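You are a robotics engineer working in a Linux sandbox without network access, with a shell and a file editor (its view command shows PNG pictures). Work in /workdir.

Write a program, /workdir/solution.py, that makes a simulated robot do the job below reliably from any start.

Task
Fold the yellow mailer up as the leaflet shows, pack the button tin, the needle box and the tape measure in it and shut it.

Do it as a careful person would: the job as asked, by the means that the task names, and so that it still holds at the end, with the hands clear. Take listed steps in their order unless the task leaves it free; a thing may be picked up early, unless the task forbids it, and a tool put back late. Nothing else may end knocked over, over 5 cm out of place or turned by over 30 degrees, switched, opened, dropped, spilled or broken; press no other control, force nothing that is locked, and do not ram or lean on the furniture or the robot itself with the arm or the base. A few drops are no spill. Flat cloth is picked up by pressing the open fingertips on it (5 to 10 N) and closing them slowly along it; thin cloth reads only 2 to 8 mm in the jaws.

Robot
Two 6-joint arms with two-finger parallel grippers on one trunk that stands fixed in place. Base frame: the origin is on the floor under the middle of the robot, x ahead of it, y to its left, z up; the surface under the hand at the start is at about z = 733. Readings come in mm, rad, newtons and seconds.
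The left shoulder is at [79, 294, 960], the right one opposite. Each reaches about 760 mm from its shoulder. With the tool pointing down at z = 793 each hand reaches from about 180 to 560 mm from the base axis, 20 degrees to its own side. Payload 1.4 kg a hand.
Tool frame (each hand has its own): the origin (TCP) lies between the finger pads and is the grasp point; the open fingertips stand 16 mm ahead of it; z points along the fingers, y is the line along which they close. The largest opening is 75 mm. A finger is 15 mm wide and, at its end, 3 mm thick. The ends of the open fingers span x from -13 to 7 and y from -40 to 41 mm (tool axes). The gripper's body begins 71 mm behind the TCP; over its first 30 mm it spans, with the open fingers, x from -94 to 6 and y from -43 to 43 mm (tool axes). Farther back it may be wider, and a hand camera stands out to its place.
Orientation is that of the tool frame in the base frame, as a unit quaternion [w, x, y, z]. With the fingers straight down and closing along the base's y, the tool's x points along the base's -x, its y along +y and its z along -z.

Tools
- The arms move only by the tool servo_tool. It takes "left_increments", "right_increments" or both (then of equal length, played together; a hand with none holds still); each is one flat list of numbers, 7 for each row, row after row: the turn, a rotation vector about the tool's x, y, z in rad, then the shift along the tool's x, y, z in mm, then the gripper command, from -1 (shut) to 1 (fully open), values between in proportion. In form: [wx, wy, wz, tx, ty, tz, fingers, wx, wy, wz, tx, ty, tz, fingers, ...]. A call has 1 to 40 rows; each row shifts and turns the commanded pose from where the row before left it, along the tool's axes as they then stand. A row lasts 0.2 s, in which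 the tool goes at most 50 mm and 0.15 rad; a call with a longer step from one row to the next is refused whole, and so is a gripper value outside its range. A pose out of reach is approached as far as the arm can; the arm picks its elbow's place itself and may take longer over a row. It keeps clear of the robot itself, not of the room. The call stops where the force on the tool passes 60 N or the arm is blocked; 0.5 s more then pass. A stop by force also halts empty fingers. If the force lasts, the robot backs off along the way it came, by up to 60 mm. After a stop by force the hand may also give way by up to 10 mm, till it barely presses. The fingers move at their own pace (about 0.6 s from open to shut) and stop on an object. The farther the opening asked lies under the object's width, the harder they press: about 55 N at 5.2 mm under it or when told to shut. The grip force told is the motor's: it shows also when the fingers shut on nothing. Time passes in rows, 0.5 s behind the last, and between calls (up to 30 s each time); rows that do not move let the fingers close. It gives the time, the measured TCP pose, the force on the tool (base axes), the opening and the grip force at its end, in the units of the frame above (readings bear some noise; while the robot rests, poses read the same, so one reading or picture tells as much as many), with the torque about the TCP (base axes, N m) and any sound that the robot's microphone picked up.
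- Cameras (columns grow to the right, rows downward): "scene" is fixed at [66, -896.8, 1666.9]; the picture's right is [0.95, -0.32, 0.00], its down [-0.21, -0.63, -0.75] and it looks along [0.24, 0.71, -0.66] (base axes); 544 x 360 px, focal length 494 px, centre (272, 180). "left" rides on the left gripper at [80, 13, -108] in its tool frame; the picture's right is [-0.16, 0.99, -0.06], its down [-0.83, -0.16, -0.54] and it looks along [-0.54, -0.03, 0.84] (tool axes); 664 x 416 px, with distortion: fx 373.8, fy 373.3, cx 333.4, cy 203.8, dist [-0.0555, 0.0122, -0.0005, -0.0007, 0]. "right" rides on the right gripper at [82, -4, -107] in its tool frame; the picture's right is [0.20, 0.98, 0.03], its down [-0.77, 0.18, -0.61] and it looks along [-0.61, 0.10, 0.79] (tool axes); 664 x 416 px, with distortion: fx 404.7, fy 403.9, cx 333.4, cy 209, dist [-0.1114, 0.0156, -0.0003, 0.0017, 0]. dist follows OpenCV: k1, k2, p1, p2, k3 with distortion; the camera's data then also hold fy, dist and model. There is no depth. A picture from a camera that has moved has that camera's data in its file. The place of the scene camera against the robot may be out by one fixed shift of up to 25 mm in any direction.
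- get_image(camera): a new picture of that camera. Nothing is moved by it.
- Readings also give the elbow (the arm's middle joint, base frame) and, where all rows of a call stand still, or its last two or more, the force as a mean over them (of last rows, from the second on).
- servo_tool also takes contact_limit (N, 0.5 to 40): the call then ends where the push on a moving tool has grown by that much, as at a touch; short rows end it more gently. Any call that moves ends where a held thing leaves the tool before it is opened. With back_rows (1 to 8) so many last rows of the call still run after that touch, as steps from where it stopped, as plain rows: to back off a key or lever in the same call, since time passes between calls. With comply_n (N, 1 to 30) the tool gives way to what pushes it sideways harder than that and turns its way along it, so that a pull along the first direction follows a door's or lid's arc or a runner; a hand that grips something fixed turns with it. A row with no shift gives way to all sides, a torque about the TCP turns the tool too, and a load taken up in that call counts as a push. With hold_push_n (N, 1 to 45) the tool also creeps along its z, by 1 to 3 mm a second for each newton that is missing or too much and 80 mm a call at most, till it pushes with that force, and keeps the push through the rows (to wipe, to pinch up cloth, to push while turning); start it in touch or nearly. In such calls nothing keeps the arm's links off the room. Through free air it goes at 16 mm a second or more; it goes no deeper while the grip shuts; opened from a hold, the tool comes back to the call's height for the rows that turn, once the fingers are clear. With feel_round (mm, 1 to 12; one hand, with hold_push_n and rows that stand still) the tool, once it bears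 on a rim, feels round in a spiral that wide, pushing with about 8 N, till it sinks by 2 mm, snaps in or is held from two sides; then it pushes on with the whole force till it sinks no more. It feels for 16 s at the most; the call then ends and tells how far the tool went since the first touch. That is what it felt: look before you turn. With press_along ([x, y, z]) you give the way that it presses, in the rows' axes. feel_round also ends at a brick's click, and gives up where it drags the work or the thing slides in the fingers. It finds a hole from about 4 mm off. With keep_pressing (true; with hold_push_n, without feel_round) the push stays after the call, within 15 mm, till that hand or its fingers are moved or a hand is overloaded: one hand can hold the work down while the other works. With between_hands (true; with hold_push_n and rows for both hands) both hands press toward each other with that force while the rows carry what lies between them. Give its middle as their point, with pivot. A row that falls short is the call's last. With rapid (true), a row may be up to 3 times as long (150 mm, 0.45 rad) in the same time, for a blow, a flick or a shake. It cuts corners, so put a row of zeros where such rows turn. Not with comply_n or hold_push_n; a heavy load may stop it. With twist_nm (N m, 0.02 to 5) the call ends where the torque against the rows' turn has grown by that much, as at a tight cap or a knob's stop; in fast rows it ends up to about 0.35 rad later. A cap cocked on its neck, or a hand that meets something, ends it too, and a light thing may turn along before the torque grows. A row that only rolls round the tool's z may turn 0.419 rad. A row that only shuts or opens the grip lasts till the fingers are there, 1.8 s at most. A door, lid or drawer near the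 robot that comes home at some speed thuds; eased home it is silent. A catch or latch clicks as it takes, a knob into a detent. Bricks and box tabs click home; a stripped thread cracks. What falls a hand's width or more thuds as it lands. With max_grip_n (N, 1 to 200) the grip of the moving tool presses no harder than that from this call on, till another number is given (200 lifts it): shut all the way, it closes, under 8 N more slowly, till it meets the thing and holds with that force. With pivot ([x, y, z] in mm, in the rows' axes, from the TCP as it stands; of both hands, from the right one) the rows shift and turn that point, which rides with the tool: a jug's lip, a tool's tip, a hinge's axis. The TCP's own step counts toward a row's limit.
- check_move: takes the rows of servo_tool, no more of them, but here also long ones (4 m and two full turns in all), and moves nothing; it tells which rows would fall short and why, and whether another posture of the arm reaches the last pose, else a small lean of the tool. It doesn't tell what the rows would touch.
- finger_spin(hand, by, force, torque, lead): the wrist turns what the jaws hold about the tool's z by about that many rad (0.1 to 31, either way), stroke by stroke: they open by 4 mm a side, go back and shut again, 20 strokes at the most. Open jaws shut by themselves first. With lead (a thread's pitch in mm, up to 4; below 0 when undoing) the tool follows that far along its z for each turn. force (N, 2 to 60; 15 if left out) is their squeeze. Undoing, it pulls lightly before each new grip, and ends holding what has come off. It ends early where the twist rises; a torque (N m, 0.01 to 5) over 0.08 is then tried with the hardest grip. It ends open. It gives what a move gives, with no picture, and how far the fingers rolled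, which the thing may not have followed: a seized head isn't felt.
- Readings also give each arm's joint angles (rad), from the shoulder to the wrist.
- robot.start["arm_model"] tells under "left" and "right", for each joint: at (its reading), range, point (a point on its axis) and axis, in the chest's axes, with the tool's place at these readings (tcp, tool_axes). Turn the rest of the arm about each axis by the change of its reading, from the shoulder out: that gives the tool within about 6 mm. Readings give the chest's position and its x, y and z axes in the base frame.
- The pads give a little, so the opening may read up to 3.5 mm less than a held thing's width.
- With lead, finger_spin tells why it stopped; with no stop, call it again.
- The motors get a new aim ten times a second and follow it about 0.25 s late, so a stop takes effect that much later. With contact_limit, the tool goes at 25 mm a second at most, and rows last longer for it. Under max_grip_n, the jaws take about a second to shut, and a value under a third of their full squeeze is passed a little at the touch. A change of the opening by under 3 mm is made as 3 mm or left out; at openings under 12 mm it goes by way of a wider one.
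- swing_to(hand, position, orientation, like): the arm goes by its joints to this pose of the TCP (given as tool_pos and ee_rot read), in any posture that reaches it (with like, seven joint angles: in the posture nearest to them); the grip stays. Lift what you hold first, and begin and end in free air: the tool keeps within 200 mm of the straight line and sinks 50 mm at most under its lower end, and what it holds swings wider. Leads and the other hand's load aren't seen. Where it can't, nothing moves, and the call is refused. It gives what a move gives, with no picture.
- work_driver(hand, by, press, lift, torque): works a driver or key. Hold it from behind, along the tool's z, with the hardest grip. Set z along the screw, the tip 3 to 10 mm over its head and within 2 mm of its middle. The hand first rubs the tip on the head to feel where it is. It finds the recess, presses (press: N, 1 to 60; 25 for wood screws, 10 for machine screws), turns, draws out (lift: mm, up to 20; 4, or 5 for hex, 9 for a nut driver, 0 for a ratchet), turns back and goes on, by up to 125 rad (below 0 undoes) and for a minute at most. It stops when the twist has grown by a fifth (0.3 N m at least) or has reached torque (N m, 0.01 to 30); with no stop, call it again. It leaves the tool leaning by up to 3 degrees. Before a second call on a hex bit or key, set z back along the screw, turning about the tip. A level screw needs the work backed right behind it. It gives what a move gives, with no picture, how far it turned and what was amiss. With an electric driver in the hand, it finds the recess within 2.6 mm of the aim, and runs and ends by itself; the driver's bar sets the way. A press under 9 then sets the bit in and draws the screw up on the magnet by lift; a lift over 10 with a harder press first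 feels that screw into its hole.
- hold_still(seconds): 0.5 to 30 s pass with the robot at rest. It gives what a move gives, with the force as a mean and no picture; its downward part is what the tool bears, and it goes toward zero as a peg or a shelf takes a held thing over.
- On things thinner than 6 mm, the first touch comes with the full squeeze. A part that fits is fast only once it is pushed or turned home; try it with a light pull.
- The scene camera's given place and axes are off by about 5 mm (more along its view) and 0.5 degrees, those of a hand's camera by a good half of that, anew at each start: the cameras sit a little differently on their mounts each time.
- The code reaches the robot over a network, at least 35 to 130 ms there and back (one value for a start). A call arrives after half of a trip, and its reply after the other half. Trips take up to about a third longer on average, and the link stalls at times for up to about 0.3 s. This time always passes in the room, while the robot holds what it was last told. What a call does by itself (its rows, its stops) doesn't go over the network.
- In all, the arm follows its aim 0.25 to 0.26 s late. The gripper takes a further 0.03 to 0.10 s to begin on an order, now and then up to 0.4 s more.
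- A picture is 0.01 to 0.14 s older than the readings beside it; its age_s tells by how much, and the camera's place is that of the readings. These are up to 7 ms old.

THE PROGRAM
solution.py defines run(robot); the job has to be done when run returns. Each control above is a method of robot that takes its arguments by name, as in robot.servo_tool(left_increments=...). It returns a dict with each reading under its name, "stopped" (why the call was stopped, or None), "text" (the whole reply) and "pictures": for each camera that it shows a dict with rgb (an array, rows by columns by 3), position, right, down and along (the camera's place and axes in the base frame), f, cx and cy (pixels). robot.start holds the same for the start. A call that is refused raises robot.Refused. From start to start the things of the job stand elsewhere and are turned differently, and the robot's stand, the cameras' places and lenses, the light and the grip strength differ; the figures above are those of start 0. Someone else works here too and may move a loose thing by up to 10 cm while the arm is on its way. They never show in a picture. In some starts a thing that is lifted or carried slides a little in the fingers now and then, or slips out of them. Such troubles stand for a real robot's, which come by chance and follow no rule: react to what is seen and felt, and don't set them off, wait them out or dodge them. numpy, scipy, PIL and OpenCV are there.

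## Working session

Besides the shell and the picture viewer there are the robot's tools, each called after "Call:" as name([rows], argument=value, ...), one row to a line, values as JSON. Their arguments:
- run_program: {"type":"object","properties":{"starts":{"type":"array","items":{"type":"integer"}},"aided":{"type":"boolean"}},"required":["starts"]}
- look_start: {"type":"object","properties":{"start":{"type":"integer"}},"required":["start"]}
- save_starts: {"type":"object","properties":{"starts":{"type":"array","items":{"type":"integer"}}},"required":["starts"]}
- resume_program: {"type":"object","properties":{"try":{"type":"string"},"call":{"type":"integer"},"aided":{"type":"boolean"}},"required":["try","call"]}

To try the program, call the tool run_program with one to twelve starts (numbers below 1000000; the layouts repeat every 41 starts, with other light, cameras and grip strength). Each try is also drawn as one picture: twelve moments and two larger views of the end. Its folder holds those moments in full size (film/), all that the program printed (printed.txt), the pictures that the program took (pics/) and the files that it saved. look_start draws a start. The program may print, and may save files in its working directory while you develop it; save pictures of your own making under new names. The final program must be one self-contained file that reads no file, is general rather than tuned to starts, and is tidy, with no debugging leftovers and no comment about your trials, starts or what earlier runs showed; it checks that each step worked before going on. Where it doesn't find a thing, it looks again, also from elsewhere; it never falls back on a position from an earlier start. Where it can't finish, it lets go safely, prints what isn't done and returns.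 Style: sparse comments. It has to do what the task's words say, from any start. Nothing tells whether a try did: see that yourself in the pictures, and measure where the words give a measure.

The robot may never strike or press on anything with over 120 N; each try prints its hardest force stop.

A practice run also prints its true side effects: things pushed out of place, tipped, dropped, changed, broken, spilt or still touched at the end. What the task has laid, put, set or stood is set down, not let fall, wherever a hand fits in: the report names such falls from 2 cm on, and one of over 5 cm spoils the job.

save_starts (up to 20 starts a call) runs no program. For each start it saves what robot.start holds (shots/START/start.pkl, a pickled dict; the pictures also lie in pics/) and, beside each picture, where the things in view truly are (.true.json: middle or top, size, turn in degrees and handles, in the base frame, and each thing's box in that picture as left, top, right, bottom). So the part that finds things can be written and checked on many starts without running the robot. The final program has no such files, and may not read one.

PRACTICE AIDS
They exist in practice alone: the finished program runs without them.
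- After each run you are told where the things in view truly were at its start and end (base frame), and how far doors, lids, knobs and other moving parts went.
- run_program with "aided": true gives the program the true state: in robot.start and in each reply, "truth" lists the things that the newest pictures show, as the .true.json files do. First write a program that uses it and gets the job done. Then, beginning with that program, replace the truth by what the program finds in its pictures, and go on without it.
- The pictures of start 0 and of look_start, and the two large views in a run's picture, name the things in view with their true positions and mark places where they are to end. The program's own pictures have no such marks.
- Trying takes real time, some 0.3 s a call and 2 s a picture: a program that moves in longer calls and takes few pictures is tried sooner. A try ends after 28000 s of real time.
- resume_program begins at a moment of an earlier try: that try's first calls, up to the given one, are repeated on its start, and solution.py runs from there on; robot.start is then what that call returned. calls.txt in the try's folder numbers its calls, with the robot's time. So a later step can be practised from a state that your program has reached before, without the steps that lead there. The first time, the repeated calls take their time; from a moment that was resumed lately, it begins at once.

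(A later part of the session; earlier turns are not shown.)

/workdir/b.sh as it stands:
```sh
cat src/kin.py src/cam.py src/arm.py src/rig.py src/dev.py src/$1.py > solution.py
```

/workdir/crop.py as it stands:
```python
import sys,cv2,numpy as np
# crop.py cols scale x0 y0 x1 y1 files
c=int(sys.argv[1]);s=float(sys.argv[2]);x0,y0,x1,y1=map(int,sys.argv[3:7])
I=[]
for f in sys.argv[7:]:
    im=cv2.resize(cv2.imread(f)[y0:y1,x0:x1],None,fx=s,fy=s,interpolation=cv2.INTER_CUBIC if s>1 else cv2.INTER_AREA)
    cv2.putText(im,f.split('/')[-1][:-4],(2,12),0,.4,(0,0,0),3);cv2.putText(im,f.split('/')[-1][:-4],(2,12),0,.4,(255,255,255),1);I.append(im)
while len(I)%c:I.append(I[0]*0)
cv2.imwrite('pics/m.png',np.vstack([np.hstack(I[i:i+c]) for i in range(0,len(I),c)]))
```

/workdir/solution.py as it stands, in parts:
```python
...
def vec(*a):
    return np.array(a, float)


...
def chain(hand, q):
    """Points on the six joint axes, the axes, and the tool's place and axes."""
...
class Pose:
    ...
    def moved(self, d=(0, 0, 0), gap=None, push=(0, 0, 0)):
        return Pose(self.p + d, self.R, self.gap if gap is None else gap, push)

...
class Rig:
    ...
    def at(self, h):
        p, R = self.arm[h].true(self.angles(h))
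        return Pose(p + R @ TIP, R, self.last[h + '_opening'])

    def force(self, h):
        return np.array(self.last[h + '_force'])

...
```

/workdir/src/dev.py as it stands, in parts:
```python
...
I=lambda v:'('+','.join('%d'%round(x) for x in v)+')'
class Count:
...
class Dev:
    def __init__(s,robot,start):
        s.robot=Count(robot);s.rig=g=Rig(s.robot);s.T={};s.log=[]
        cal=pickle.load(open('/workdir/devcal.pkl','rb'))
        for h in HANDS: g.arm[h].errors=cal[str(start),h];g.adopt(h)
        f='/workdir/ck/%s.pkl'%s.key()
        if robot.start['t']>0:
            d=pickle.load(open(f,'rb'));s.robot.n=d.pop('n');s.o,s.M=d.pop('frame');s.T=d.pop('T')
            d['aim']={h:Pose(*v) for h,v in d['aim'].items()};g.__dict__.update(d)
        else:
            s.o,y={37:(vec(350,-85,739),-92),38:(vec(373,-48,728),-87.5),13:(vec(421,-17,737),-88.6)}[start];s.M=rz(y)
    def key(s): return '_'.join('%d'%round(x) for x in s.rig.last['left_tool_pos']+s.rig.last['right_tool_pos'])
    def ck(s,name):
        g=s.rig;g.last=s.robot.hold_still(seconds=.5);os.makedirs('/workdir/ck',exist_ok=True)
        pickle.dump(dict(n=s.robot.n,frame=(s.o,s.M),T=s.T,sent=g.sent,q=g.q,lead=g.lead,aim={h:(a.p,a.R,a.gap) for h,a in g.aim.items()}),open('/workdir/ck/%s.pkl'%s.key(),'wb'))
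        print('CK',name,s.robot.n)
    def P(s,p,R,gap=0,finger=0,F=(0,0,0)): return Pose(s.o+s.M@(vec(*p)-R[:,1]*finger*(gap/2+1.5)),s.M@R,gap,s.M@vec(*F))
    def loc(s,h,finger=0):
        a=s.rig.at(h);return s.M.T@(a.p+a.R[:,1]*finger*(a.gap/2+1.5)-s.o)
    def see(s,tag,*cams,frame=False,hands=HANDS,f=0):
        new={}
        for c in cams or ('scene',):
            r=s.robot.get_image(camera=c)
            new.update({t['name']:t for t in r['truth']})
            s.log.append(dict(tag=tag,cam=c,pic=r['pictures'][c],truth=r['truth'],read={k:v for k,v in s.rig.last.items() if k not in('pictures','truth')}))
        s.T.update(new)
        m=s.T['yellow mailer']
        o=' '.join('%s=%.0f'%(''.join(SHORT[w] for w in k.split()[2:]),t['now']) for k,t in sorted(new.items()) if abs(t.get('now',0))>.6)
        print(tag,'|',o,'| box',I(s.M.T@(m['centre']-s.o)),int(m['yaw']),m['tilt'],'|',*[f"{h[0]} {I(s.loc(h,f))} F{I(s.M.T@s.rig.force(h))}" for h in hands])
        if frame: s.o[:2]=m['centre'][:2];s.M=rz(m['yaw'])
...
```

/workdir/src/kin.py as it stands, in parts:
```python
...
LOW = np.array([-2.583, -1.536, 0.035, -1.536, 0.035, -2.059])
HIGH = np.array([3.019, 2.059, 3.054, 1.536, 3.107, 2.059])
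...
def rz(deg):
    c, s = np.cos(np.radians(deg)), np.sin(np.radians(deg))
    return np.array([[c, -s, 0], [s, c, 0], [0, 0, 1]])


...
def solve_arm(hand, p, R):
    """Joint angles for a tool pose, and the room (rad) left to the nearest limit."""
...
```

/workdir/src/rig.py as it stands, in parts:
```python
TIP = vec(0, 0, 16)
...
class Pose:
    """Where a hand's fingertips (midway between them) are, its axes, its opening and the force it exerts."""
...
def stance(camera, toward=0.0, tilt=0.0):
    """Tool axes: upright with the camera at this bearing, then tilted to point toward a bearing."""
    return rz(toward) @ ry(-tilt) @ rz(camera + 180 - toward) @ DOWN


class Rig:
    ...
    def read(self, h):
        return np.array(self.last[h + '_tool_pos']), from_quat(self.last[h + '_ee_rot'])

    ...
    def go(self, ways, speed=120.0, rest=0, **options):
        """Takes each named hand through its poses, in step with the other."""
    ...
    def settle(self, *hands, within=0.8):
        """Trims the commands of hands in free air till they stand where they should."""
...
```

View /workdir/pics/m1.png

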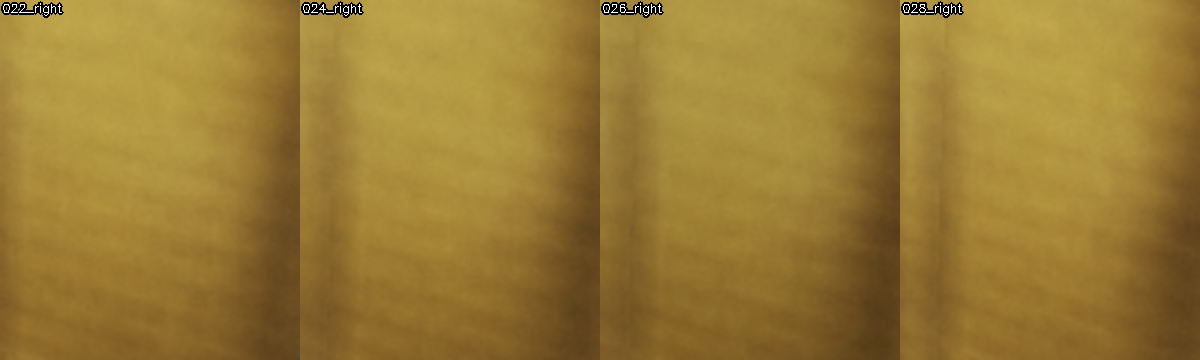

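```bash
cd /workdir && d=runs/020_start13/pics; python3 crop.py 4 3 390 130 490 250 $(ls $d/*right.png | tail -11 | head -4); cat runs/011_start38/printed.txt | cut -c1-150
```

```text
194 |  | box (0,0,1) -87 0 | r (209,1,1) F(6,1,2)
3 |  | box (0,0,1) -87 0 | r (209,0,1) F(5,0,-1)
7 | Rout=1 | box (0,0,1) -87 0 | r (209,0,4) F(5,-2,-2)
12 | Rin=1 Rout=2 Rtop=1 | box (0,0,1) -87 0 | r (209,1,8) F(4,4,-2)
20 | Rin=2 Rout=4 Rtop=3 | box (0,0,1) -87 0 | r (209,0,14) F(3,0,0)
30 | Rin=5 Rout=5 Rtop=6 | box (0,0,1) -87 0 | r (207,0,22) F(5,-1,0)
45 | Rin=8 Rout=7 Rtop=9 | box (0,0,1) -87 0 | r (204,0,31) F(4,-2,0)
60 | Rin=12 Rout=7 Rtop=13 | box (0,0,1) -87 0 | r (200,0,38) F(6,-1,0)
75 | Rin=15 Rout=4 Rtop=26 | box (0,0,1) -87 0 | r (193,0,44) F(6,-4,2)
90 | Rin=16 Rtop=42 | box (0,0,1) -87 0 | r (183,1,50) F(5,3,4)
rel | Rin=1 Rtop=16 | box (0,0,1) -87 0 | r (191,1,80) F(0,0,-1)
10s | Rin=1 Rtop=16 | box (0,0,1) -87 0 | r (191,1,80) F(0,0,-1)
CK end 33
```

View /workdir/pics/m.png

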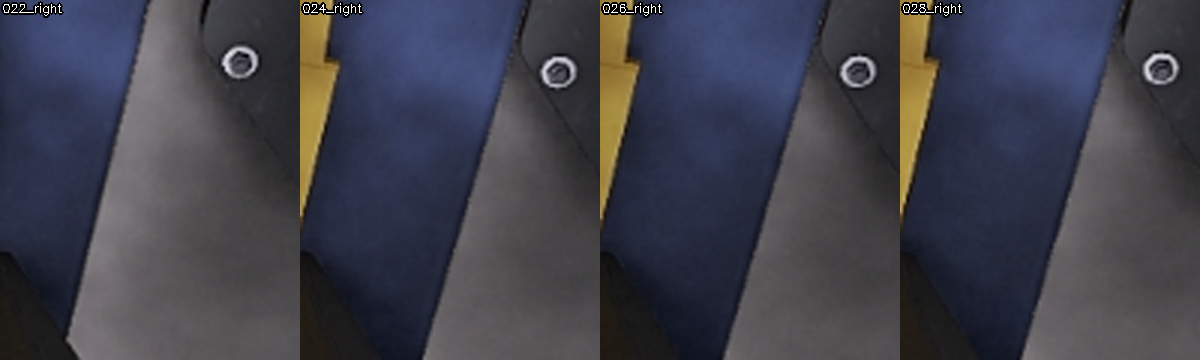

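```bash
cd /workdir && d=runs/020_start13/pics; python3 crop.py 4 4 350 180 425 260 $(ls $d/*right.png | tail -11 | head -4)
```

```text
(no output)
```

View /workdir/pics/m.png

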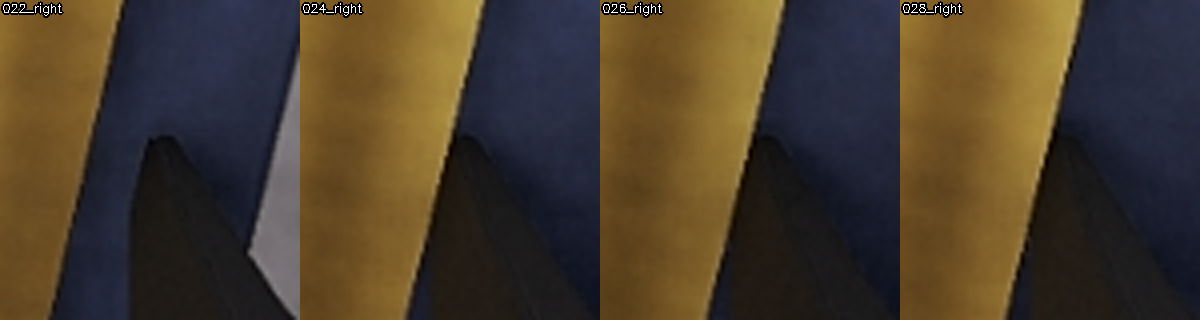

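```bash
cd /workdir
cat > src/e7.py <<'E'
def run(robot):
    d=Dev(robot,13);g=d.rig;P=d.P
    RL=stance(-90,0,35)
    R=stance(-90,180,20);f=1 if R[2,1]<0 else -1
    see=lambda t:d.see(t,'right',hands=['right'],f=f)
    Q=lambda p,F=(0,0,0):P(p,R,50,f,F)
    H=(-50,-45)
    g.go({'left':P((*H,40),RL),'right':Q((158,-81,40))})
    g.go({'left':P((*H,10),RL),'right':Q((156,-81,8))})
    g.settle('right')
    g.go({'left':[P((*H,3),RL),P((*H,3),RL,F=(0,0,-25))],'right':Q((155,-81,0),(0,0,-2))},30);see('down')
    g.go({'right':[Q((150,-81,0),(-1,0,-2)),Q((150,-81,0),(-6,0,-2))]},20,rest=0);see('in')
    def arc(a,r,out=0,F=0,T=0):
        c,s=np.cos(np.radians(a)),np.sin(np.radians(a))
        return Q((95+r*c+out*s,-81,1+r*s-out*c),(-F*c-T*s,0,-F*s+T*c))
    for a in (0,5,10,20,30,40,50,60,70): g.go({'right':arc(a,55,F=6,T=min(a,25)/25)},50);see(a)
    d.ck('60')
E
sh b.sh e7
```

```text
(no output)
```

Call:
resume_program(try="018_start13", call=9, aided=true)

```text
start 13: the program ran to its end; ended at 27 s after 29 calls; force stops 0; side effects: mk box is still touched; mk box right front ear is still touched; picture: runs/021_start13/film.png
truly, at the start (base frame, mm): yellow mailer middle [421.0, -17.0, 739.0], turned -89.0 degrees; button tin middle [678.0, -290.0, 748.0], turned -78.0 degrees; yellow mailer inside top [425.0, -17.0, 740.0], turned -89.0 degrees; needle box middle [534.0, 245.0, 747.0], turned -121.0 degrees; tape measure middle [425.0, 371.0, 747.0], turned 58.0 degrees; yellow mailer right front ear middle [339.0, -140.0, 739.0], turned to -0.0 degrees (shut 90.0, open 0.0); yellow mailer left inner wall middle [417.0, 170.0, 739.0], turned to 0.0 degrees (shut 90.0, open 0.0); yellow mailer left wall top middle [417.0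, 139.0, 739.0], turned to 0.0 degrees (shut 90.0, open 0.0); yellow mailer left front ear middle [333.0, 101.0, 739.0], turned to -0.0 degrees (shut 90.0, open 0.0); yellow mailer front wall middle [335.0, -20.0, 739.0], turned to 0.0 degrees (shut 90.0, open 0.0); yellow mailer left outer wall middle [418.0, 109.0, 739.0], turned to -0.0 degrees (shut 90.0, open 0.0); yellow mailer right outer wall middle [425.0, -143.0, 739.0], turned to -0.0 degrees (shut 90.0, open 0.0); yellow mailer right wall top middle [425.0, -174.0, 739.0], turned to 0.0 degrees (shut 90.0, open 0.0); yellow mailer right inner wall middle [426.0, -204.0, 739.0], turned to 0.0 degrees (shut 90.0, open 0.0); yellow mailer left back ear middle [503.0, 106.0, 739.0], turned to 0.0 degrees (shut 90.0, open 0.0); yellow mailer right back ear middle [510.0, -136.0, 739.0], turned to 0.0 degrees (shut 90.0, open 0.0)
truly, at the end (base frame, mm): yellow mailer middle [448.0, -17.0, 739.0], turned -88.0 degrees; button tin middle [678.0, -290.0, 748.0], turned -78.0 degrees; yellow mailer inside top [452.0, -17.0, 740.0], turned -88.0 degrees; needle box middle [534.0, 245.0, 747.0], turned -121.0 degrees; tape measure middle [425.0, 371.0, 747.0], turned 58.0 degrees; yellow mailer right front ear middle [366.0, -129.0, 760.0], turned to 56.8 degrees (shut 90.0, open 0.0); yellow mailer front wall middle [362.0, -20.0, 739.0], turned to 0.0 degrees (shut 90.0, open 0.0); yellow mailer left front ear middle [359.0, 101.0, 739.0], turned to 0.0 degrees (shut 90.0, open 0.0); yellow mailer left outer wall middle [444.0, 109.0, 739.0], turned to 0.0 degrees (shut 90.0, open 0.0); yellow mailer right outer wall middle [452.0, -143.0, 739.0], turned to 0.0 degrees (shut 90.0, open 0.0); yellow mailer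 left wall top middle [443.0, 140.0, 739.0], turned to -0.0 degrees (shut 90.0, open 0.0); yellow mailer right wall top middle [453.0, -174.0, 739.0], turned to -0.0 degrees (shut 90.0, open 0.0); yellow mailer right inner wall middle [454.0, -204.0, 739.0], turned to -0.0 degrees (shut 90.0, open 0.0); yellow mailer left inner wall middle [442.0, 170.0, 739.0], turned to -0.0 degrees (shut 90.0, open 0.0); yellow mailer left back ear middle [529.0, 107.0, 739.0], turned to 0.0 degrees (shut 90.0, open 0.0); yellow mailer back wall middle [534.0, -14.0, 739.0], turned to -0.0 degrees (shut 90.0, open 0.0)
truly, parts that move: yellow mailer right front ear turns from 90 (shut) to 0 (open) degrees: -0 at the start, -0 to 56.8 on the way, 56.8 at the end; yellow mailer left inner wall turns from 90 (shut) to 0 (open) degrees: 0 at the start, 0 to 0 on the way, -0 at the end; yellow mailer left wall top turns from 90 (shut) to 0 (open) degrees: 0 at the start, 0 to 0 on the way, -0 at the end; yellow mailer left front ear turns from 90 (shut) to 0 (open) degrees: -0 at the start, -0 to -0 on the way, 0 at the end; yellow mailer front wall turns from 90 (shut) to 0 (open) degrees: 0 at the start, 0 to 0.1 on the way, 0 at the end; yellow mailer left outer wall turns from 90 (shut) to 0 (open) degrees: -0 at the start, -0 to -0 on the way, 0 at the end; yellow mailer right outer wall turns from 90 (shut) to 0 (open) degrees: -0 at the start, -0 to -0 on the way, 0 at the end; yellow mailer right wall top turns from 90 (shut) to 0 (open) degrees: 0 at the start, 0 to 0 on the way, -0 at the end
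down |  | box (0,0,2) -88 0 | r (158,-83,0) F(0,0,1)
in |  | box (0,0,2) -88 0 | r (145,-82,0) F(5,0,0)
0 |  | box (0,0,2) -88 0 | r (145,-82,0) F(5,0,-2)
5 | RfE=7 | box (0,0,2) -88 0 | r (145,-81,7) F(4,-1,-2)
10 | RfE=10 | box (0,0,2) -88 0 | r (145,-81,10) F(4,0,0)
20 | RfE=21 | box (0,0,2) -88 0 | r (142,-82,20) F(4,0,-1)
30 | RfE=33 | box (0,0,2) -88 0 | r (137,-82,29) F(4,-5,2)
40 | RfE=40 | box (0,0,2) -88 0 | r (133,-82,36) F(2,5,-1)
50 | RfE=46 | box (0,0,2) -88 0 | r (129,-82,40) F(5,-1,0)
60 | RfE=53 | box (0,0,2) -88 0 | r (125,-82,43) F(3,0,2)
70 | RfE=57 | box (0,0,2) -88 0 | r (122,-82,46) F(4,-3,3)
CK 60 38
```

```bash
cd /workdir && cat > src/e8.py <<'E'
def run(robot):
    d=Dev(robot,13);g=d.rig;P=d.P
    R=stance(-90,180,20);f=1 if R[2,1]<0 else -1
    see=lambda t:d.see(t,'right',hands=['right'],f=f)
    Q=lambda p,F=(0,0,0):P(p,R,50,f,F)
    def arc(a,r,out=0,F=0,T=0):
        c,s=np.cos(np.radians(a)),np.sin(np.radians(a))
        return Q((95+r*c+out*s,-81,1+r*s-out*c),(-F*c-T*s,0,-F*s+T*c))
    g.go({'right':[arc(50,60),arc(20,68),arc(10,66)]},50);see('rel')
    for A in (75,90,105,120,135,150,165):
        g.go({'right':[arc(a,40,3,T=1.5) for a in range(max(15,A-60),A+1,15)]},40);see(A)
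        g.go({'right':[arc(a,40,3) for a in range(A,A-61,-15)]},40);see('rel')
        if A==120:
            d.robot.hold_still(seconds=30);see('30s')
    d.robot.hold_still(seconds=30);see('30s')
    d.ck('end')
E
sh b.sh e8
```

```text
(no output)
```

Call:
resume_program(try="021_start13", call=38, aided=true)

```text
start 13: the program crashed; ended at 27 s after 0 calls; force stops 0; side effects: mk box is still touched; mk box right front ear is still touched; picture: runs/022_start13/film.png
truly, at the start (base frame, mm): yellow mailer middle [421.0, -17.0, 739.0], turned -89.0 degrees; button tin middle [678.0, -290.0, 748.0], turned -78.0 degrees; yellow mailer inside top [425.0, -17.0, 740.0], turned -89.0 degrees; needle box middle [534.0, 245.0, 747.0], turned -121.0 degrees; tape measure middle [425.0, 371.0, 747.0], turned 58.0 degrees; yellow mailer right front ear middle [339.0, -140.0, 739.0], turned to -0.0 degrees (shut 90.0, open 0.0); yellow mailer left inner wall middle [417.0, 170.0, 739.0], turned to 0.0 degrees (shut 90.0, open 0.0); yellow mailer left wall top middle [417.0, 139.0, 739.0], turned to 0.0 degrees (shut 90.0, open 0.0); yellow mailer left front ear middle [333.0, 101.0, 739.0], turned to -0.0 degrees (shut 90.0, open 0.0); yellow mailer front wall middle [335.0, -20.0, 739.0], turned to 0.0 degrees (shut 90.0, open 0.0); yellow mailer left outer wall middle [418.0, 109.0, 739.0], turned to -0.0 degrees (shut 90.0, open 0.0); yellow mailer right outer wall middle [425.0, -143.0, 739.0], turned to -0.0 degrees (shut 90.0, open 0.0); yellow mailer right wall top middle [425.0, -174.0, 739.0], turned to 0.0 degrees (shut 90.0, open 0.0); yellow mailer right inner wall middle [426.0, -204.0, 739.0], turned to 0.0 degrees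 (shut 90.0, open 0.0); yellow mailer left back ear middle [503.0, 106.0, 739.0], turned to 0.0 degrees (shut 90.0, open 0.0); yellow mailer right back ear middle [510.0, -136.0, 739.0], turned to 0.0 degrees (shut 90.0, open 0.0)
truly, at the end (base frame, mm): yellow mailer middle [448.0, -17.0, 739.0], turned -88.0 degrees; button tin middle [678.0, -290.0, 748.0], turned -78.0 degrees; yellow mailer inside top [452.0, -17.0, 740.0], turned -88.0 degrees; needle box middle [534.0, 245.0, 747.0], turned -121.0 degrees; tape measure middle [425.0, 371.0, 747.0], turned 58.0 degrees; yellow mailer right front ear middle [366.0, -129.0, 760.0], turned to 56.8 degrees (shut 90.0, open 0.0); yellow mailer front wall middle [362.0, -20.0, 739.0], turned to 0.0 degrees (shut 90.0, open 0.0); yellow mailer left front ear middle [359.0, 101.0, 739.0], turned to 0.0 degrees (shut 90.0, open 0.0); yellow mailer left outer wall middle [444.0, 109.0, 739.0], turned to 0.0 degrees (shut 90.0, open 0.0); yellow mailer right outer wall middle [452.0, -143.0, 739.0], turned to 0.0 degrees (shut 90.0, open 0.0); yellow mailer left wall top middle [443.0, 140.0, 739.0], turned to -0.0 degrees (shut 90.0, open 0.0); yellow mailer right wall top middle [453.0, -174.0, 739.0], turned to -0.0 degrees (shut 90.0, open 0.0); yellow mailer right inner wall middle [454.0, -204.0, 739.0], turned to -0.0 degrees (shut 90.0, open 0.0); yellow mailer left inner wall middle [442.0, 170.0, 739.0], turned to -0.0 degrees (shut 90.0, open 0.0); yellow mailer left back ear middle [529.0, 107.0, 739.0], turned to 0.0 degrees (shut 90.0, open 0.0); yellow mailer back wall middle [534.0, -14.0, 739.0], turned to -0.0 degrees (shut 90.0, open 0.0)
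truly, parts that move: yellow mailer right front ear turns from 90 (shut) to 0 (open) degrees: -0 at the start, -0 to 56.8 on the way, 56.8 at the end; yellow mailer left inner wall turns from 90 (shut) to 0 (open) degrees: 0 at the start, 0 to 0 on the way, -0 at the end; yellow mailer left wall top turns from 90 (shut) to 0 (open) degrees: 0 at the start, 0 to 0 on the way, -0 at the end; yellow mailer left front ear turns from 90 (shut) to 0 (open) degrees: -0 at the start, -0 to -0 on the way, 0 at the end; yellow mailer front wall turns from 90 (shut) to 0 (open) degrees: 0 at the start, 0 to 0.1 on the way, 0 at the end; yellow mailer left outer wall turns from 90 (shut) to 0 (open) degrees: -0 at the start, -0 to -0 on the way, 0 at the end; yellow mailer right outer wall turns from 90 (shut) to 0 (open) degrees: -0 at the start, -0 to -0 on the way, 0 at the end; yellow mailer right wall top turns from 90 (shut) to 0 (open) degrees: 0 at the start, 0 to 0 on the way, -0 at the end
Traceback (most recent call last):
  File "solution.py", line 308, in run
    d=Dev(robot,13);g=d.rig;P=d.P
  File "solution.py", line 283, in __init__
    d=pickle.load(open(f,'rb'));s.robot.n=d.pop('n');s.o,s.M=d.pop('frame');s.T=d.pop('T')
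                  ~~~~^^^^^^^^
FileNotFoundError: [Errno 2] No such file or directory: '/workdir/ck/394_40_748_369_-126_809.pkl'
```

```bash
cd /workdir && python3 - <<'E'
s=open('src/dev.py').read()
s=s.replace("""        f='/workdir/ck/%s.pkl'%s.key()
        if robot.start['t']>0:
""","""        if robot.start['t']>0:
            num=lambda k:np.array(k.split('.')[0].split('_'),float)
            f=max(['/workdir/ck/'+k for k in os.listdir('/workdir/ck') if abs(num(k)-num(s.key())).max()<3],key=os.path.getmtime)
""").replace("(a.p,a.R,a.gap) for","(a.p,a.R,a.gap,a.push) for")
open('src/dev.py','w').write(s)
E
sh b.sh e8
```

```text
(no output)
```

Call:
resume_program(try="021_start13", call=38, aided=true)

```text
start 13: the program ran to its end; ended at 128 s after 35 calls; force stops 0; side effects: mk box is still touched; mk box right front ear is still touched; picture: runs/023_start13/film.png
truly, at the start (base frame, mm): yellow mailer middle [421.0, -17.0, 739.0], turned -89.0 degrees; button tin middle [678.0, -290.0, 748.0], turned -78.0 degrees; yellow mailer inside top [425.0, -17.0, 740.0], turned -89.0 degrees; needle box middle [534.0, 245.0, 747.0], turned -121.0 degrees; tape measure middle [425.0, 371.0, 747.0], turned 58.0 degrees; yellow mailer right front ear middle [339.0, -140.0, 739.0], turned to -0.0 degrees (shut 90.0, open 0.0); yellow mailer left inner wall middle [417.0, 170.0, 739.0], turned to 0.0 degrees (shut 90.0, open 0.0); yellow mailer left wall top middle [417.0, 139.0, 739.0], turned to 0.0 degrees (shut 90.0, open 0.0); yellow mailer left front ear middle [333.0, 101.0, 739.0], turned to -0.0 degrees (shut 90.0, open 0.0); yellow mailer front wall middle [335.0, -20.0, 739.0], turned to 0.0 degrees (shut 90.0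, open 0.0); yellow mailer left outer wall middle [418.0, 109.0, 739.0], turned to -0.0 degrees (shut 90.0, open 0.0); yellow mailer right outer wall middle [425.0, -143.0, 739.0], turned to -0.0 degrees (shut 90.0, open 0.0); yellow mailer right wall top middle [425.0, -174.0, 739.0], turned to 0.0 degrees (shut 90.0, open 0.0); yellow mailer right inner wall middle [426.0, -204.0, 739.0], turned to 0.0 degrees (shut 90.0, open 0.0); yellow mailer left back ear middle [503.0, 106.0, 739.0], turned to 0.0 degrees (shut 90.0, open 0.0); yellow mailer right back ear middle [510.0, -136.0, 739.0], turned to 0.0 degrees (shut 90.0, open 0.0)
truly, at the end (base frame, mm): yellow mailer middle [448.0, -17.0, 739.0], turned -88.0 degrees; button tin middle [678.0, -290.0, 748.0], turned -78.0 degrees; yellow mailer inside top [452.0, -17.0, 740.0], turned -88.0 degrees; needle box middle [534.0, 245.0, 747.0], turned -121.0 degrees; tape measure middle [425.0, 371.0, 747.0], turned 58.0 degrees; yellow mailer right front ear middle [365.0, -110.0, 764.0], turned to 100.2 degrees (shut 90.0, open 0.0); yellow mailer front wall middle [362.0, -20.0, 739.0], turned to 0.0 degrees (shut 90.0, open 0.0); yellow mailer left front ear middle [359.0, 101.0, 739.0], turned to 0.0 degrees (shut 90.0, open 0.0); yellow mailer left outer wall middle [444.0, 109.0, 739.0], turned to 0.0 degrees (shut 90.0, open 0.0); yellow mailer left wall top middle [443.0, 140.0, 739.0], turned to -0.0 degrees (shut 90.0, open 0.0); yellow mailer right outer wall middle [452.0, -143.0, 739.0], turned to 0.0 degrees (shut 90.0, open 0.0); yellow mailer right wall top middle [453.0, -174.0, 739.0], turned to -0.0 degrees (shut 90.0, open 0.0); yellow mailer left inner wall middle [442.0, 170.0, 739.0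], turned to -0.0 degrees (shut 90.0, open 0.0); yellow mailer left back ear middle [529.0, 107.0, 739.0], turned to 0.0 degrees (shut 90.0, open 0.0); yellow mailer back wall middle [534.0, -14.0, 739.0], turned to -0.0 degrees (shut 90.0, open 0.0); yellow mailer right inner wall middle [454.0, -204.0, 739.0], turned to -0.0 degrees (shut 90.0, open 0.0)
truly, parts that move: yellow mailer right front ear turns from 90 (shut) to 0 (open) degrees: -0 at the start, -0 to 160.3 on the way, 100.2 at the end; yellow mailer left inner wall turns from 90 (shut) to 0 (open) degrees: 0 at the start, 0 to 0 on the way, -0 at the end; yellow mailer left wall top turns from 90 (shut) to 0 (open) degrees: 0 at the start, 0 to 0 on the way, -0 at the end; yellow mailer left front ear turns from 90 (shut) to 0 (open) degrees: -0 at the start, -0 to -0 on the way, 0 at the end; yellow mailer front wall turns from 90 (shut) to 0 (open) degrees: 0 at the start, 0 to 0 on the way, 0 at the end; yellow mailer left outer wall turns from 90 (shut) to 0 (open) degrees: -0 at the start, -0 to -0 on the way, 0 at the end; yellow mailer right outer wall turns from 90 (shut) to 0 (open) degrees: -0 at the start, -0 to -0 on the way, 0 at the end; yellow mailer right wall top turns from 90 (shut) to 0 (open) degrees: 0 at the start, 0 to 0 on the way, -0 at the end
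rel | RfE=27 | box (0,0,2) -88 0 | r (161,-83,12) F(1,-1,0)
75 | RfE=74 | box (0,0,2) -88 0 | r (105,-80,40) F(1,0,-1)
rel | RfE=35 | box (0,0,2) -88 0 | r (136,-83,7) F(0,0,1)
90 | RfE=88 | box (0,0,2) -88 0 | r (95,-80,42) F(2,0,1)
rel | RfE=43 | box (0,0,2) -88 0 | r (132,-82,17) F(0,-1,0)
105 | RfE=103 | box (0,0,2) -88 0 | r (84,-80,41) F(3,-5,0)
rel | RfE=51 | box (0,0,2) -88 0 | r (126,-82,27) F(-1,1,2)
120 | RfE=116 | box (0,0,2) -88 0 | r (75,-80,39) F(1,2,1)
rel | RfE=60 | box (0,0,2) -88 0 | r (118,-82,34) F(0,0,1)
30s | RfE=60 | box (0,0,2) -88 0 | r (118,-82,34) F(0,0,1)
135 | RfE=130 | box (0,0,2) -88 0 | r (67,-80,33) F(2,-2,1)
rel | RfE=71 | box (0,0,2) -88 0 | r (109,-82,40) F(-1,1,0)
150 | RfE=146 | box (0,0,2) -88 0 | r (61,-80,24) F(2,-4,3)
rel | RfE=85 | box (0,0,2) -88 0 | r (99,-83,41) F(0,2,-1)
165 | RfE=160 | box (0,0,2) -88 0 | r (56,-80,15) F(0,0,2)
rel | RfE=100 | box (0,0,2) -88 0 | r (89,-83,40) F(-1,3,1)
30s | RfE=100 | box (0,0,2) -88 0 | r (89,-83,40) F(-1,3,1)
CK end 73
```

```bash
cd /workdir && cat > src/e8.py <<'E'
def run(robot):
    d=Dev(robot,13);g=d.rig;P=d.P
    R=stance(-90,180,20);f=1 if R[2,1]<0 else -1
    see=lambda t:d.see(t,'right',hands=['right'],f=f)
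    Q=lambda p,F=(0,0,0):P(p,R,50,f,F)
    def arc(a,r,out=0,F=0,T=0):
        c,s=np.cos(np.radians(a)),np.sin(np.radians(a))
        return Q((95+r*c+out*s,-81,1+r*s-out*c),(-F*c-T*s,0,-F*s+T*c))
    g.go({'right':[arc(50,60),arc(20,68),arc(10,66)]},50)
    for A,t in ((90,0),(90,0),(90,0),(90,5),(90,30),(90,30),(135,0),(150,0),(165,0),(180,0),(180,30)):
        g.go({'right':[arc(a,40,3,T=2) for a in range(15,A+1,15)]},80)
        if t: d.robot.hold_still(seconds=t)
        see((A,t))
        g.go({'right':[arc(a,40,3) for a in range(A,14,-15)]},80);see('rel')
    d.robot.hold_still(seconds=30);see('30s')
    d.robot.hold_still(seconds=30);see('30s')
E
sh b.sh e8
```

```text
(no output)
```

Call:
resume_program(try="021_start13", call=38, aided=true)

```text
start 13: the program ran to its end; ended at 239 s after 53 calls; force stops 0; side effects: mk box is still touched; mk box right front ear is still touched; picture: runs/024_start13/film.png
truly, at the start (base frame, mm): yellow mailer middle [421.0, -17.0, 739.0], turned -89.0 degrees; button tin middle [678.0, -290.0, 748.0], turned -78.0 degrees; yellow mailer inside top [425.0, -17.0, 740.0], turned -89.0 degrees; needle box middle [534.0, 245.0, 747.0], turned -121.0 degrees; tape measure middle [425.0, 371.0, 747.0], turned 58.0 degrees; yellow mailer right front ear middle [339.0, -140.0, 739.0], turned to -0.0 degrees (shut 90.0, open 0.0); yellow mailer left inner wall middle [417.0, 170.0, 739.0], turned to 0.0 degrees (shut 90.0, open 0.0); yellow mailer left wall top middle [417.0, 139.0, 739.0], turned to 0.0 degrees (shut 90.0, open 0.0); yellow mailer left front ear middle [333.0, 101.0, 739.0], turned to -0.0 degrees (shut 90.0, open 0.0); yellow mailer front wall middle [335.0, -20.0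, 739.0], turned to 0.0 degrees (shut 90.0, open 0.0); yellow mailer left outer wall middle [418.0, 109.0, 739.0], turned to -0.0 degrees (shut 90.0, open 0.0); yellow mailer right outer wall middle [425.0, -143.0, 739.0], turned to -0.0 degrees (shut 90.0, open 0.0); yellow mailer right wall top middle [425.0, -174.0, 739.0], turned to 0.0 degrees (shut 90.0, open 0.0); yellow mailer right inner wall middle [426.0, -204.0, 739.0], turned to 0.0 degrees (shut 90.0, open 0.0); yellow mailer left back ear middle [503.0, 106.0, 739.0], turned to 0.0 degrees (shut 90.0, open 0.0); yellow mailer right back ear middle [510.0, -136.0, 739.0], turned to 0.0 degrees (shut 90.0, open 0.0)
truly, at the end (base frame, mm): yellow mailer middle [448.0, -17.0, 739.0], turned -88.0 degrees; button tin middle [678.0, -290.0, 748.0], turned -78.0 degrees; yellow mailer inside top [452.0, -17.0, 740.0], turned -88.0 degrees; needle box middle [534.0, 245.0, 747.0], turned -121.0 degrees; tape measure middle [425.0, 371.0, 747.0], turned 58.0 degrees; yellow mailer right front ear middle [366.0, -117.0, 765.0], turned to 83.7 degrees (shut 90.0, open 0.0); yellow mailer front wall middle [362.0, -20.0, 739.0], turned to 0.0 degrees (shut 90.0, open 0.0); yellow mailer left front ear middle [359.0, 101.0, 739.0], turned to 0.0 degrees (shut 90.0, open 0.0); yellow mailer left outer wall middle [444.0, 109.0, 739.0], turned to 0.0 degrees (shut 90.0, open 0.0); yellow mailer right outer wall middle [452.0, -143.0, 739.0], turned to 0.0 degrees (shut 90.0, open 0.0); yellow mailer right wall top middle [453.0, -174.0, 739.0], turned to -0.0 degrees (shut 90.0, open 0.0); yellow mailer left wall top middle [443.0, 140.0, 739.0], turned to -0.0 degrees (shut 90.0, open 0.0); yellow mailer right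 inner wall middle [454.0, -204.0, 739.0], turned to 0.0 degrees (shut 90.0, open 0.0); yellow mailer left inner wall middle [442.0, 170.0, 739.0], turned to -0.0 degrees (shut 90.0, open 0.0); yellow mailer left back ear middle [529.0, 107.0, 739.0], turned to 0.0 degrees (shut 90.0, open 0.0); yellow mailer back wall middle [534.0, -14.0, 739.0], turned to -0.0 degrees (shut 90.0, open 0.0)
truly, parts that move: yellow mailer right front ear turns from 90 (shut) to 0 (open) degrees: -0 at the start, -0 to 172 on the way, 83.7 at the end; yellow mailer left inner wall turns from 90 (shut) to 0 (open) degrees: 0 at the start, 0 to 0 on the way, -0 at the end; yellow mailer left wall top turns from 90 (shut) to 0 (open) degrees: 0 at the start, 0 to 0 on the way, -0 at the end; yellow mailer left front ear turns from 90 (shut) to 0 (open) degrees: -0 at the start, -0 to -0 on the way, 0 at the end; yellow mailer front wall turns from 90 (shut) to 0 (open) degrees: 0 at the start, 0 to 0 on the way, 0 at the end; yellow mailer left outer wall turns from 90 (shut) to 0 (open) degrees: -0 at the start, -0 to -0 on the way, 0 at the end; yellow mailer right outer wall turns from 90 (shut) to 0 (open) degrees: -0 at the start, -0 to -0 on the way, 0 at the end; yellow mailer right wall top turns from 90 (shut) to 0 (open) degrees: 0 at the start, 0 to 0 on the way, -0 at the end
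(90, 0) | RfE=90 | box (0,0,2) -88 0 | r (93,-80,42) F(2,0,1)
rel | RfE=44 | box (0,0,2) -88 0 | r (136,-83,7) F(0,-4,2)
(90, 0) | RfE=91 | box (0,0,2) -88 0 | r (93,-80,42) F(1,-3,0)
rel | RfE=46 | box (0,0,2) -88 0 | r (136,-83,7) F(-1,0,1)
(90, 0) | RfE=90 | box (0,0,2) -88 0 | r (93,-80,42) F(1,4,-2)
rel | RfE=47 | box (0,0,2) -88 0 | r (136,-83,7) F(0,0,1)
(90, 5) | RfE=91 | box (0,0,2) -88 0 | r (93,-80,43) F(2,-2,1)
rel | RfE=52 | box (0,0,2) -88 0 | r (135,-83,7) F(0,0,1)
(90, 30) | RfE=92 | box (0,0,2) -88 0 | r (92,-79,43) F(1,0,1)
rel | RfE=53 | box (0,0,2) -88 0 | r (136,-83,6) F(1,-1,2)
(90, 30) | RfE=92 | box (0,0,2) -88 0 | r (92,-80,42) F(1,-1,0)
rel | RfE=53 | box (0,0,2) -88 0 | r (136,-83,7) F(-2,1,0)
(135, 0) | RfE=133 | box (0,0,2) -88 0 | r (65,-80,31) F(2,-1,1)
rel | RfE=67 | box (0,0,2) -88 0 | r (136,-83,7) F(-1,0,2)
(150, 0) | RfE=148 | box (0,0,2) -88 0 | r (60,-80,22) F(1,-3,1)
rel | RfE=76 | box (0,0,2) -88 0 | r (135,-84,7) F(0,1,1)
(165, 0) | RfE=163 | box (0,0,2) -88 0 | r (56,-79,12) F(2,-3,2)
rel | RfE=83 | box (0,0,2) -88 0 | r (136,-83,7) F(0,1,1)
(180, 0) | RfE=172 | box (0,0,2) -88 0 | r (56,-80,7) F(0,-2,4)
rel | RfE=84 | box (0,0,2) -88 0 | r (136,-83,8) F(0,1,1)
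(180, 30) | RfE=172 | box (0,0,2) -88 0 | r (57,-80,7) F(2,-1,4)
rel | RfE=84 | box (0,0,2) -88 0 | r (136,-83,7) F(1,0,0)
30s | RfE=84 | box (0,0,2) -88 0 | r (136,-83,7) F(1,0,0)
30s | RfE=84 | box (0,0,2) -88 0 | r (136,-83,7) F(1,0,0)
```

```bash
cd /workdir
cat > dry.py <<'E'
# dry.py [start]: runs solution.py on an ideal robot, reports reach and clearances
import sys,pickle,numpy as np,runpy
from scipy.spatial import cKDTree
from scipy.spatial.transform import Rotation as Rot
S=runpy.run_path('solution.py');chain,solve=S['chain'],S['solve_arm']
def cloud(h,p,R,gap):
    L=[]
    for z in np.arange(16,-60,-5.):
        t=np.interp(-z,[-16,5,50],[2.5,7,25]);xb=np.interp(-z,[-16,32,48],[-6,-50,-92])
        for x in np.linspace(xb,6,6):
            for s in(1,-1): L+=[(x,s*gap/2,z),(x,s*(gap/2+t),z)]
    L+=[(x,y,z) for x in np.linspace(-94,6,8) for y in np.linspace(-43,43,7) for z in(-71,-86)]
    L+=[(-44+32*np.cos(a),32*np.sin(a),z) for a in np.arange(0,6.28,.4) for z in range(-100,-200,-12)]
    L+=[(88+x,y,-120+z) for x in(-13,13) for y in(-13,13) for z in(-13,13)]+[(x,0,-130) for x in range(0,80,10)]
    P=chain(h,solve(h,p,R)[0])[0];u=np.random.RandomState(0).randn(60,3);u*=38/np.linalg.norm(u,axis=1)[:,None]
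    return np.r_[np.array(L)@R.T+p,P[3]+u,(P[3]+P[4])/2+u]
class Fake:
    class Refused(Exception): pass
    def __init__(s,n):
        s.start=pickle.load(open(f'shots/{n}/start.pkl','rb'));s.r=dict(s.start,text='',stopped=None);s.n=0;s.dry=True
    def servo_tool(s,**k):
        s.n+=1;w={}
        def low(n,v,lim):
            if v<lim: w[n]=round(min(v,w.get(n,1e9)),2)
        rows={h:np.reshape(k[h+'_increments'],(-1,7)) for h in('left','right') if h+'_increments' in k}
        for i in range(len(next(iter(rows.values())))):
            C={}
            for h in('left','right'):
                p,R=np.array(s.r[h+'_tool_pos']),S['from_quat'](s.r[h+'_ee_rot'])
                if h in rows:
                    r=rows[h][i];low('step',50-np.linalg.norm(r[3:6]),0);low('turn',.15-np.linalg.norm(r[:3]),0)
                    p=p+R@r[3:6];R=R@S['turn'](r[:3]);q=Rot.from_matrix(R).as_quat()
                    s.r.update({h+'_tool_pos':list(p),h+'_ee_rot':[q[3],*q[:3]],h+'_opening':(r[6]+1)*37.5})
                    low(h+' room',solve(h,p,R)[1],.08)
                C[h]=c=cloud(h,p,R,s.r[h+'_opening'])
                if h in rows: low(h+' body',np.hypot(np.maximum(c[:,0]-135,0),np.maximum(abs(c[:,2]-885)-35,0)).min(),25)
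            low('hands',cKDTree(C['left']).query(C['right'])[0].min(),25)
        if w: print('   !',s.n,{k:float(v) for k,v in w.items()})
        return dict(s.r)
    def hold_still(s,**k): s.n+=1;return dict(s.r)
    def get_image(s,camera): s.n+=1;return dict(s.r,truth=[])
S['run'](Fake(int(sys.argv[1])))
E
python3 - <<'E'
s=open('src/dev.py').read()
s=s.replace("s.robot=Count(robot);","s.dry=type(robot).__name__=='Fake';s.robot=Count(robot);")
s=s.replace("    def ck(s,name):\n","    def ck(s,name):\n        if s.dry: return\n")
s=s.replace("        new={}\n","        new={}\n        if s.dry: return print(tag,end='; ')\n")
s=s.replace("finger*(a.gap/2+1.5)-s.o)","finger*(a.gap/2)-s.o)")
s=s.replace("""f"{h[0]} {I(s.loc(h,f))} F{I(s.M.T@s.rig.force(h))}" for""","""f"{h[0]} {I(s.loc(h,f))} e{I(s.M.T@(s.rig.at(h).p-s.rig.aim[h].p))} F{I(s.M.T@s.rig.force(h))} g{s.rig.last[h+'_opening']:.0f}" for""")
s=s.replace("    def loc(","""    def Q(s,side,p,st,gap=0,pad=(0,0,0),F=(0,0,0)):
        m=vec(side,1,1);R=stance(*st) if isinstance(st,tuple) else st
        R=m[:,None]*R*vec(1,side,1)
        return Pose(s.o+s.M@(m*p-R[:,1]*np.sign(R[:,1]@(m*pad))*gap/2),s.M@R,gap,s.M@(m*F))
    def loc(""")
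s=s.replace("s.robot.n=d.pop('n');","s.robot.n=d.pop('n');s.done=d.pop('done',[]);").replace("s.T={};","s.T={};s.done=[];").replace("dict(n=s.robot.n,","dict(done=s.done,n=s.robot.n,")
s+='''    def step(s,f,*a):
        name=f.__name__+str(a)
        if name not in s.done:
            f(*a);s.done.append(name);s.ck(name)
'''
open('src/dev.py','w').write(s)
E
cat > src/e9.py <<'E'
HAND={1:'right',-1:'left'}
def cs(a): return np.cos(np.radians(a)),np.sin(np.radians(a))
def run(robot):
    d=Dev(robot,38);g=d.rig;Q=d.Q
    def hold(s,x,y,st=(-90,180,35),z=3,F=25):
        h=HAND[s]
        g.go({h:[Q(s,(x,y,z+70),st),Q(s,(x,y,z+8),st)]})
        g.go({h:[Q(s,(x,y,z),st),Q(s,(x,y,z),st,F=(0,0,-F))]},30)
    def pry(s,hinge,edge,y,top,N=6):
        h=HAND[s];q=lambda p,F=(0,0,0):Q(s,p,(-90,180,20),40,(1,0,0),F);L=edge-hinge
        g.go({h:[q((edge+10,y,60)),q((edge+7,y,8))]})
        g.go({h:[q((edge+6,y,0),(0,0,-2)),q((edge,y,0),(-1,0,-2)),q((edge,y,0),(-N,0,-2))]},25)
        def arc(a,r,F=0,T=0):
            c,n=cs(a);return q((hinge+r*c,y,1+r*n),(-F*c-T*n,0,-F*n+T*c))
        g.go({h:[arc(a,L,N,min(a,25)/25) for a in np.linspace(0,top,7)]},50,rest=10);d.see('pry',h,hands=[h])
        g.go({h:[arc(top,L),arc(top-5,L+15)]},50);d.see('rel',h,hands=[h])
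    def ear(s,e):
        hold(-s,20,0)
        pry(s,95,149,81*e,35)
    def spat(s,e):
        h=HAND[s];st=(65,155,62) if e<0 else (-90,180,62)
        q=lambda p,F=(0,0,0):Q(s,p,st,60,(0,0,-1),F)
        see=lambda t:d.see(t,h,hands=[h])
        g.go({h:[g.aim[h].moved((0,0,70)),q((165,e*103,70)),q((160,e*103,10))]})
        g.go({h:[q((155,e*103,2))]},30);see('down')
        for x in (125,105,95,82): g.go({h:[q((x,e*103,2),(-1 if x<110 else 0,0,0))]},30);see(x)
        def arc(a,r=44,T=5):
            c,n=cs(a);return q((82,e*(59+r*c+4*n),2+r*n),(-1,-e*T*n,T*c))
        for a in (10,20,40,60): g.go({h:arc(a,T=min(5,a/4))},30);see(a)
        d.see('s','scene')
    d.step(ear,1,-1)
    d.step(spat,1,-1)
E
sh b.sh e9; python3 dry.py 38
```

```text
['']
['']
['']
['']
['']
pry; ['']
rel; Traceback (most recent call last):
  File "/workdir/dry.py", line 42, in <module>
    S['run'](Fake(int(sys.argv[1])))
    ~~~~~~~~^^^^^^^^^^^^^^^^^^^^^^^^
  File "solution.py", line 349, in run
    d.step(spat,1,-1)
    ~~~~~~^^^^^^^^^^^
  File "solution.py", line 317, in step
    f(*a);s.done.append(name);s.ck(name)
    ~^^^^
  File "solution.py", line 341, in spat
    g.go({h:[g.aim[h].moved((0,0,70)),q((165,e*103,70)),q((160,e*103,10))]})
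    ~~~~^^^^^^^^^^^^^^^^^^^^^^^^^^^^^^^^^^^^^^^^^^^^^^^^^^^^^^^^^^^^^^^^^^^^
  File "solution.py", line 254, in go
    self.play({h: p[1:] + p[-1:] * rest for h, p in paths.items()}, **options)
    ~~~~~~~~~^^^^^^^^^^^^^^^^^^^^^^^^^^^^^^^^^^^^^^^^^^^^^^^^^^^^^^^^^^^^^^^^^
  File "solution.py", line 231, in play
    rows = {h + '_increments': [float(x) for pose in path[k:k + 40] for x in self.row(h, pose)]
                                                                             ~~~~~~~~^^^^^^^^^
  File "solution.py", line 217, in row
    raise Trouble('the %s hand cannot reach %s' % (h, pose.p.round()))
<run_path>.Trouble: the right hand cannot reach [ 287. -199.  829.]
```

```bash
cd /workdir && sed -i "s/text=''/text='t:'/" dry.py && cat > reach.py <<'E'
exec(open('src/kin.py').read()+open('src/arm.py').read()+open('src/rig.py').read())
solve=solve_arm
exec(open('dry.py').read().split("S['solve_arm']\n")[1].split('class Fake')[0])
def room(p,st,cx,cy=0,gap=0):
    M=rz(-90);R=M@(stance(*st) if isinstance(st,tuple) else st);t=vec(cx,cy,735)+M@vec(*p)-R@TIP
    q,r=solve_arm('right',t,R);c=cloud('right',t,R,gap)
    b=np.hypot(np.maximum(c[:,0]-135,0),np.maximum(abs(c[:,2]-885)-35,0)).min()
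    m=np.minimum(q-LOW,HIGH-q);j=str(m.argmin()) if m.min()<=r+1e-9 else 's'
    return '%4d%s%s'%(np.degrees(r),':'+j,'B' if b<25 else ' ')
def show(p,st,X=(330,370,410,450),**k): print(p,st if isinstance(st,tuple) else '',*[room(p,st,cx,**k) for cx in X])
E
cat > t.py <<'E'
from reach import *
for tw in (120,135,150,165,180):
    show((150,-103,2),(tw-90,tw,62));show((82,-103,2),(tw-90,tw,62));show((82,-103,2),(tw+90,tw,62))
for tw in (150,165,180,195):
    show((150,103,2),(tw+90,tw,62));show((82,103,2),(tw+90,tw,62))
print('blade')
for tw in (150,180,200,220):
  for p in ((135,-65,25),(66,-35,25),(135,65,25),(66,35,25)): show(p,(tw,tw,45))
E
python3 t.py
```

```text
(150, -103, 2) (30, 120, 62)  -36:3B  -47:3B  -41:3B  -29:3B
(82, -103, 2) (30, 120, 62)    0:3B   -9:3B  -11:3B   -7:3B
(82, -103, 2) (210, 120, 62)  -52:3B  -43:3B  -30:3B  -17:3B
(150, -103, 2) (45, 135, 62) -156:1B  -69:3B  -51:3B  -31:3B
(82, -103, 2) (45, 135, 62)  -36:3B  -35:3B  -28:3B  -17:3B
(82, -103, 2) (225, 135, 62)  -57:3B  -39:3B  -21:3B   -7:3 
(150, -103, 2) (60, 150, 62) -149:1B  -59:3B  -32:3B  -11:3B
(82, -103, 2) (60, 150, 62)  -57:3B  -44:3B  -28:3B  -13:3B
(82, -103, 2) (240, 150, 62)  -36:3B  -15:3B    0:3    13:3 
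(150, -103, 2) (75, 165, 62)  -29:3B  -27:5B  -28:5B  -29:5 
(82, -103, 2) (75, 165, 62)  -52:3B  -28:3B   -6:3B   -5:5 
(82, -103, 2) (255, 165, 62)    0:3B   17:3    27:2    34:4 
(150, -103, 2) (90, 180, 62)  -51:5B  -53:5   -55:5   -56:5 
(82, -103, 2) (90, 180, 62)  -17:5B  -25:5B  -31:5   -35:5 
(82, -103, 2) (270, 180, 62)   22:2    28:4    27:4    27:4 
(150, 103, 2) (240, 150, 62)   36:4    36:4    37:4    37:4 
(82, 103, 2) (240, 150, 62)   34:3    43:3    43:4    43:4 
(150, 103, 2) (255, 165, 62)   28:4    28:4    28:4    28:4 
(82, 103, 2) (255, 165, 62)   33:4    33:4    32:4    32:4 
(150, 103, 2) (270, 180, 62)   26:4    26:4    18:s    -4:s 
(82, 103, 2) (270, 180, 62)   26:4    26:4    26:4     3:s 
(150, 103, 2) (285, 195, 62)   19:3     1:3   -21:s   -43:s 
(82, 103, 2) (285, 195, 62)   26:4     7:s   -15:s   -38:s 
blade
(135, -65, 25) (150, 150, 45)  -23:5B  -20:5B  -19:5   -17:5 
(66, -35, 25) (150, 150, 45)  -41:5B  -36:5   -33:5   -30:5 
(135, 65, 25) (150, 150, 45)  -17:5   -16:5   -16:5   -15:5 
(66, 35, 25) (150, 150, 45)  -33:5   -31:5   -28:5   -27:5 
(135, -65, 25) (180, 180, 45)   23:2    26:5    26:5    26:5 
(66, -35, 25) (180, 180, 45)    3:5     7:5     9:5    11:5 
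(135, 65, 25) (180, 180, 45)   26:5    26:5    26:5    27:5 
(66, 35, 25) (180, 180, 45)    9:5    11:5    12:5    14:5 
(135, -65, 25) (200, 200, 45)   42:2    45:4    45:4    42:3 
(66, -35, 25) (200, 200, 45)   33:5    36:5    38:5    39:5 
(135, 65, 25) (200, 200, 45)   40:3    32:3    22:3     1:s 
(66, 35, 25) (200, 200, 45)   37:5    39:5    38:3    20:s 
(135, -65, 25) (220, 220, 45)   42:3    34:3    26:3    17:3 
(66, -35, 25) (220, 220, 45)   43:3    34:3    24:3    13:3 
(135, 65, 25) (220, 220, 45)   15:3     2:3   -14:3   -35:s 
(66, 35, 25) (220, 220, 45)   27:3    16:3    -1:3   -20:s 
```

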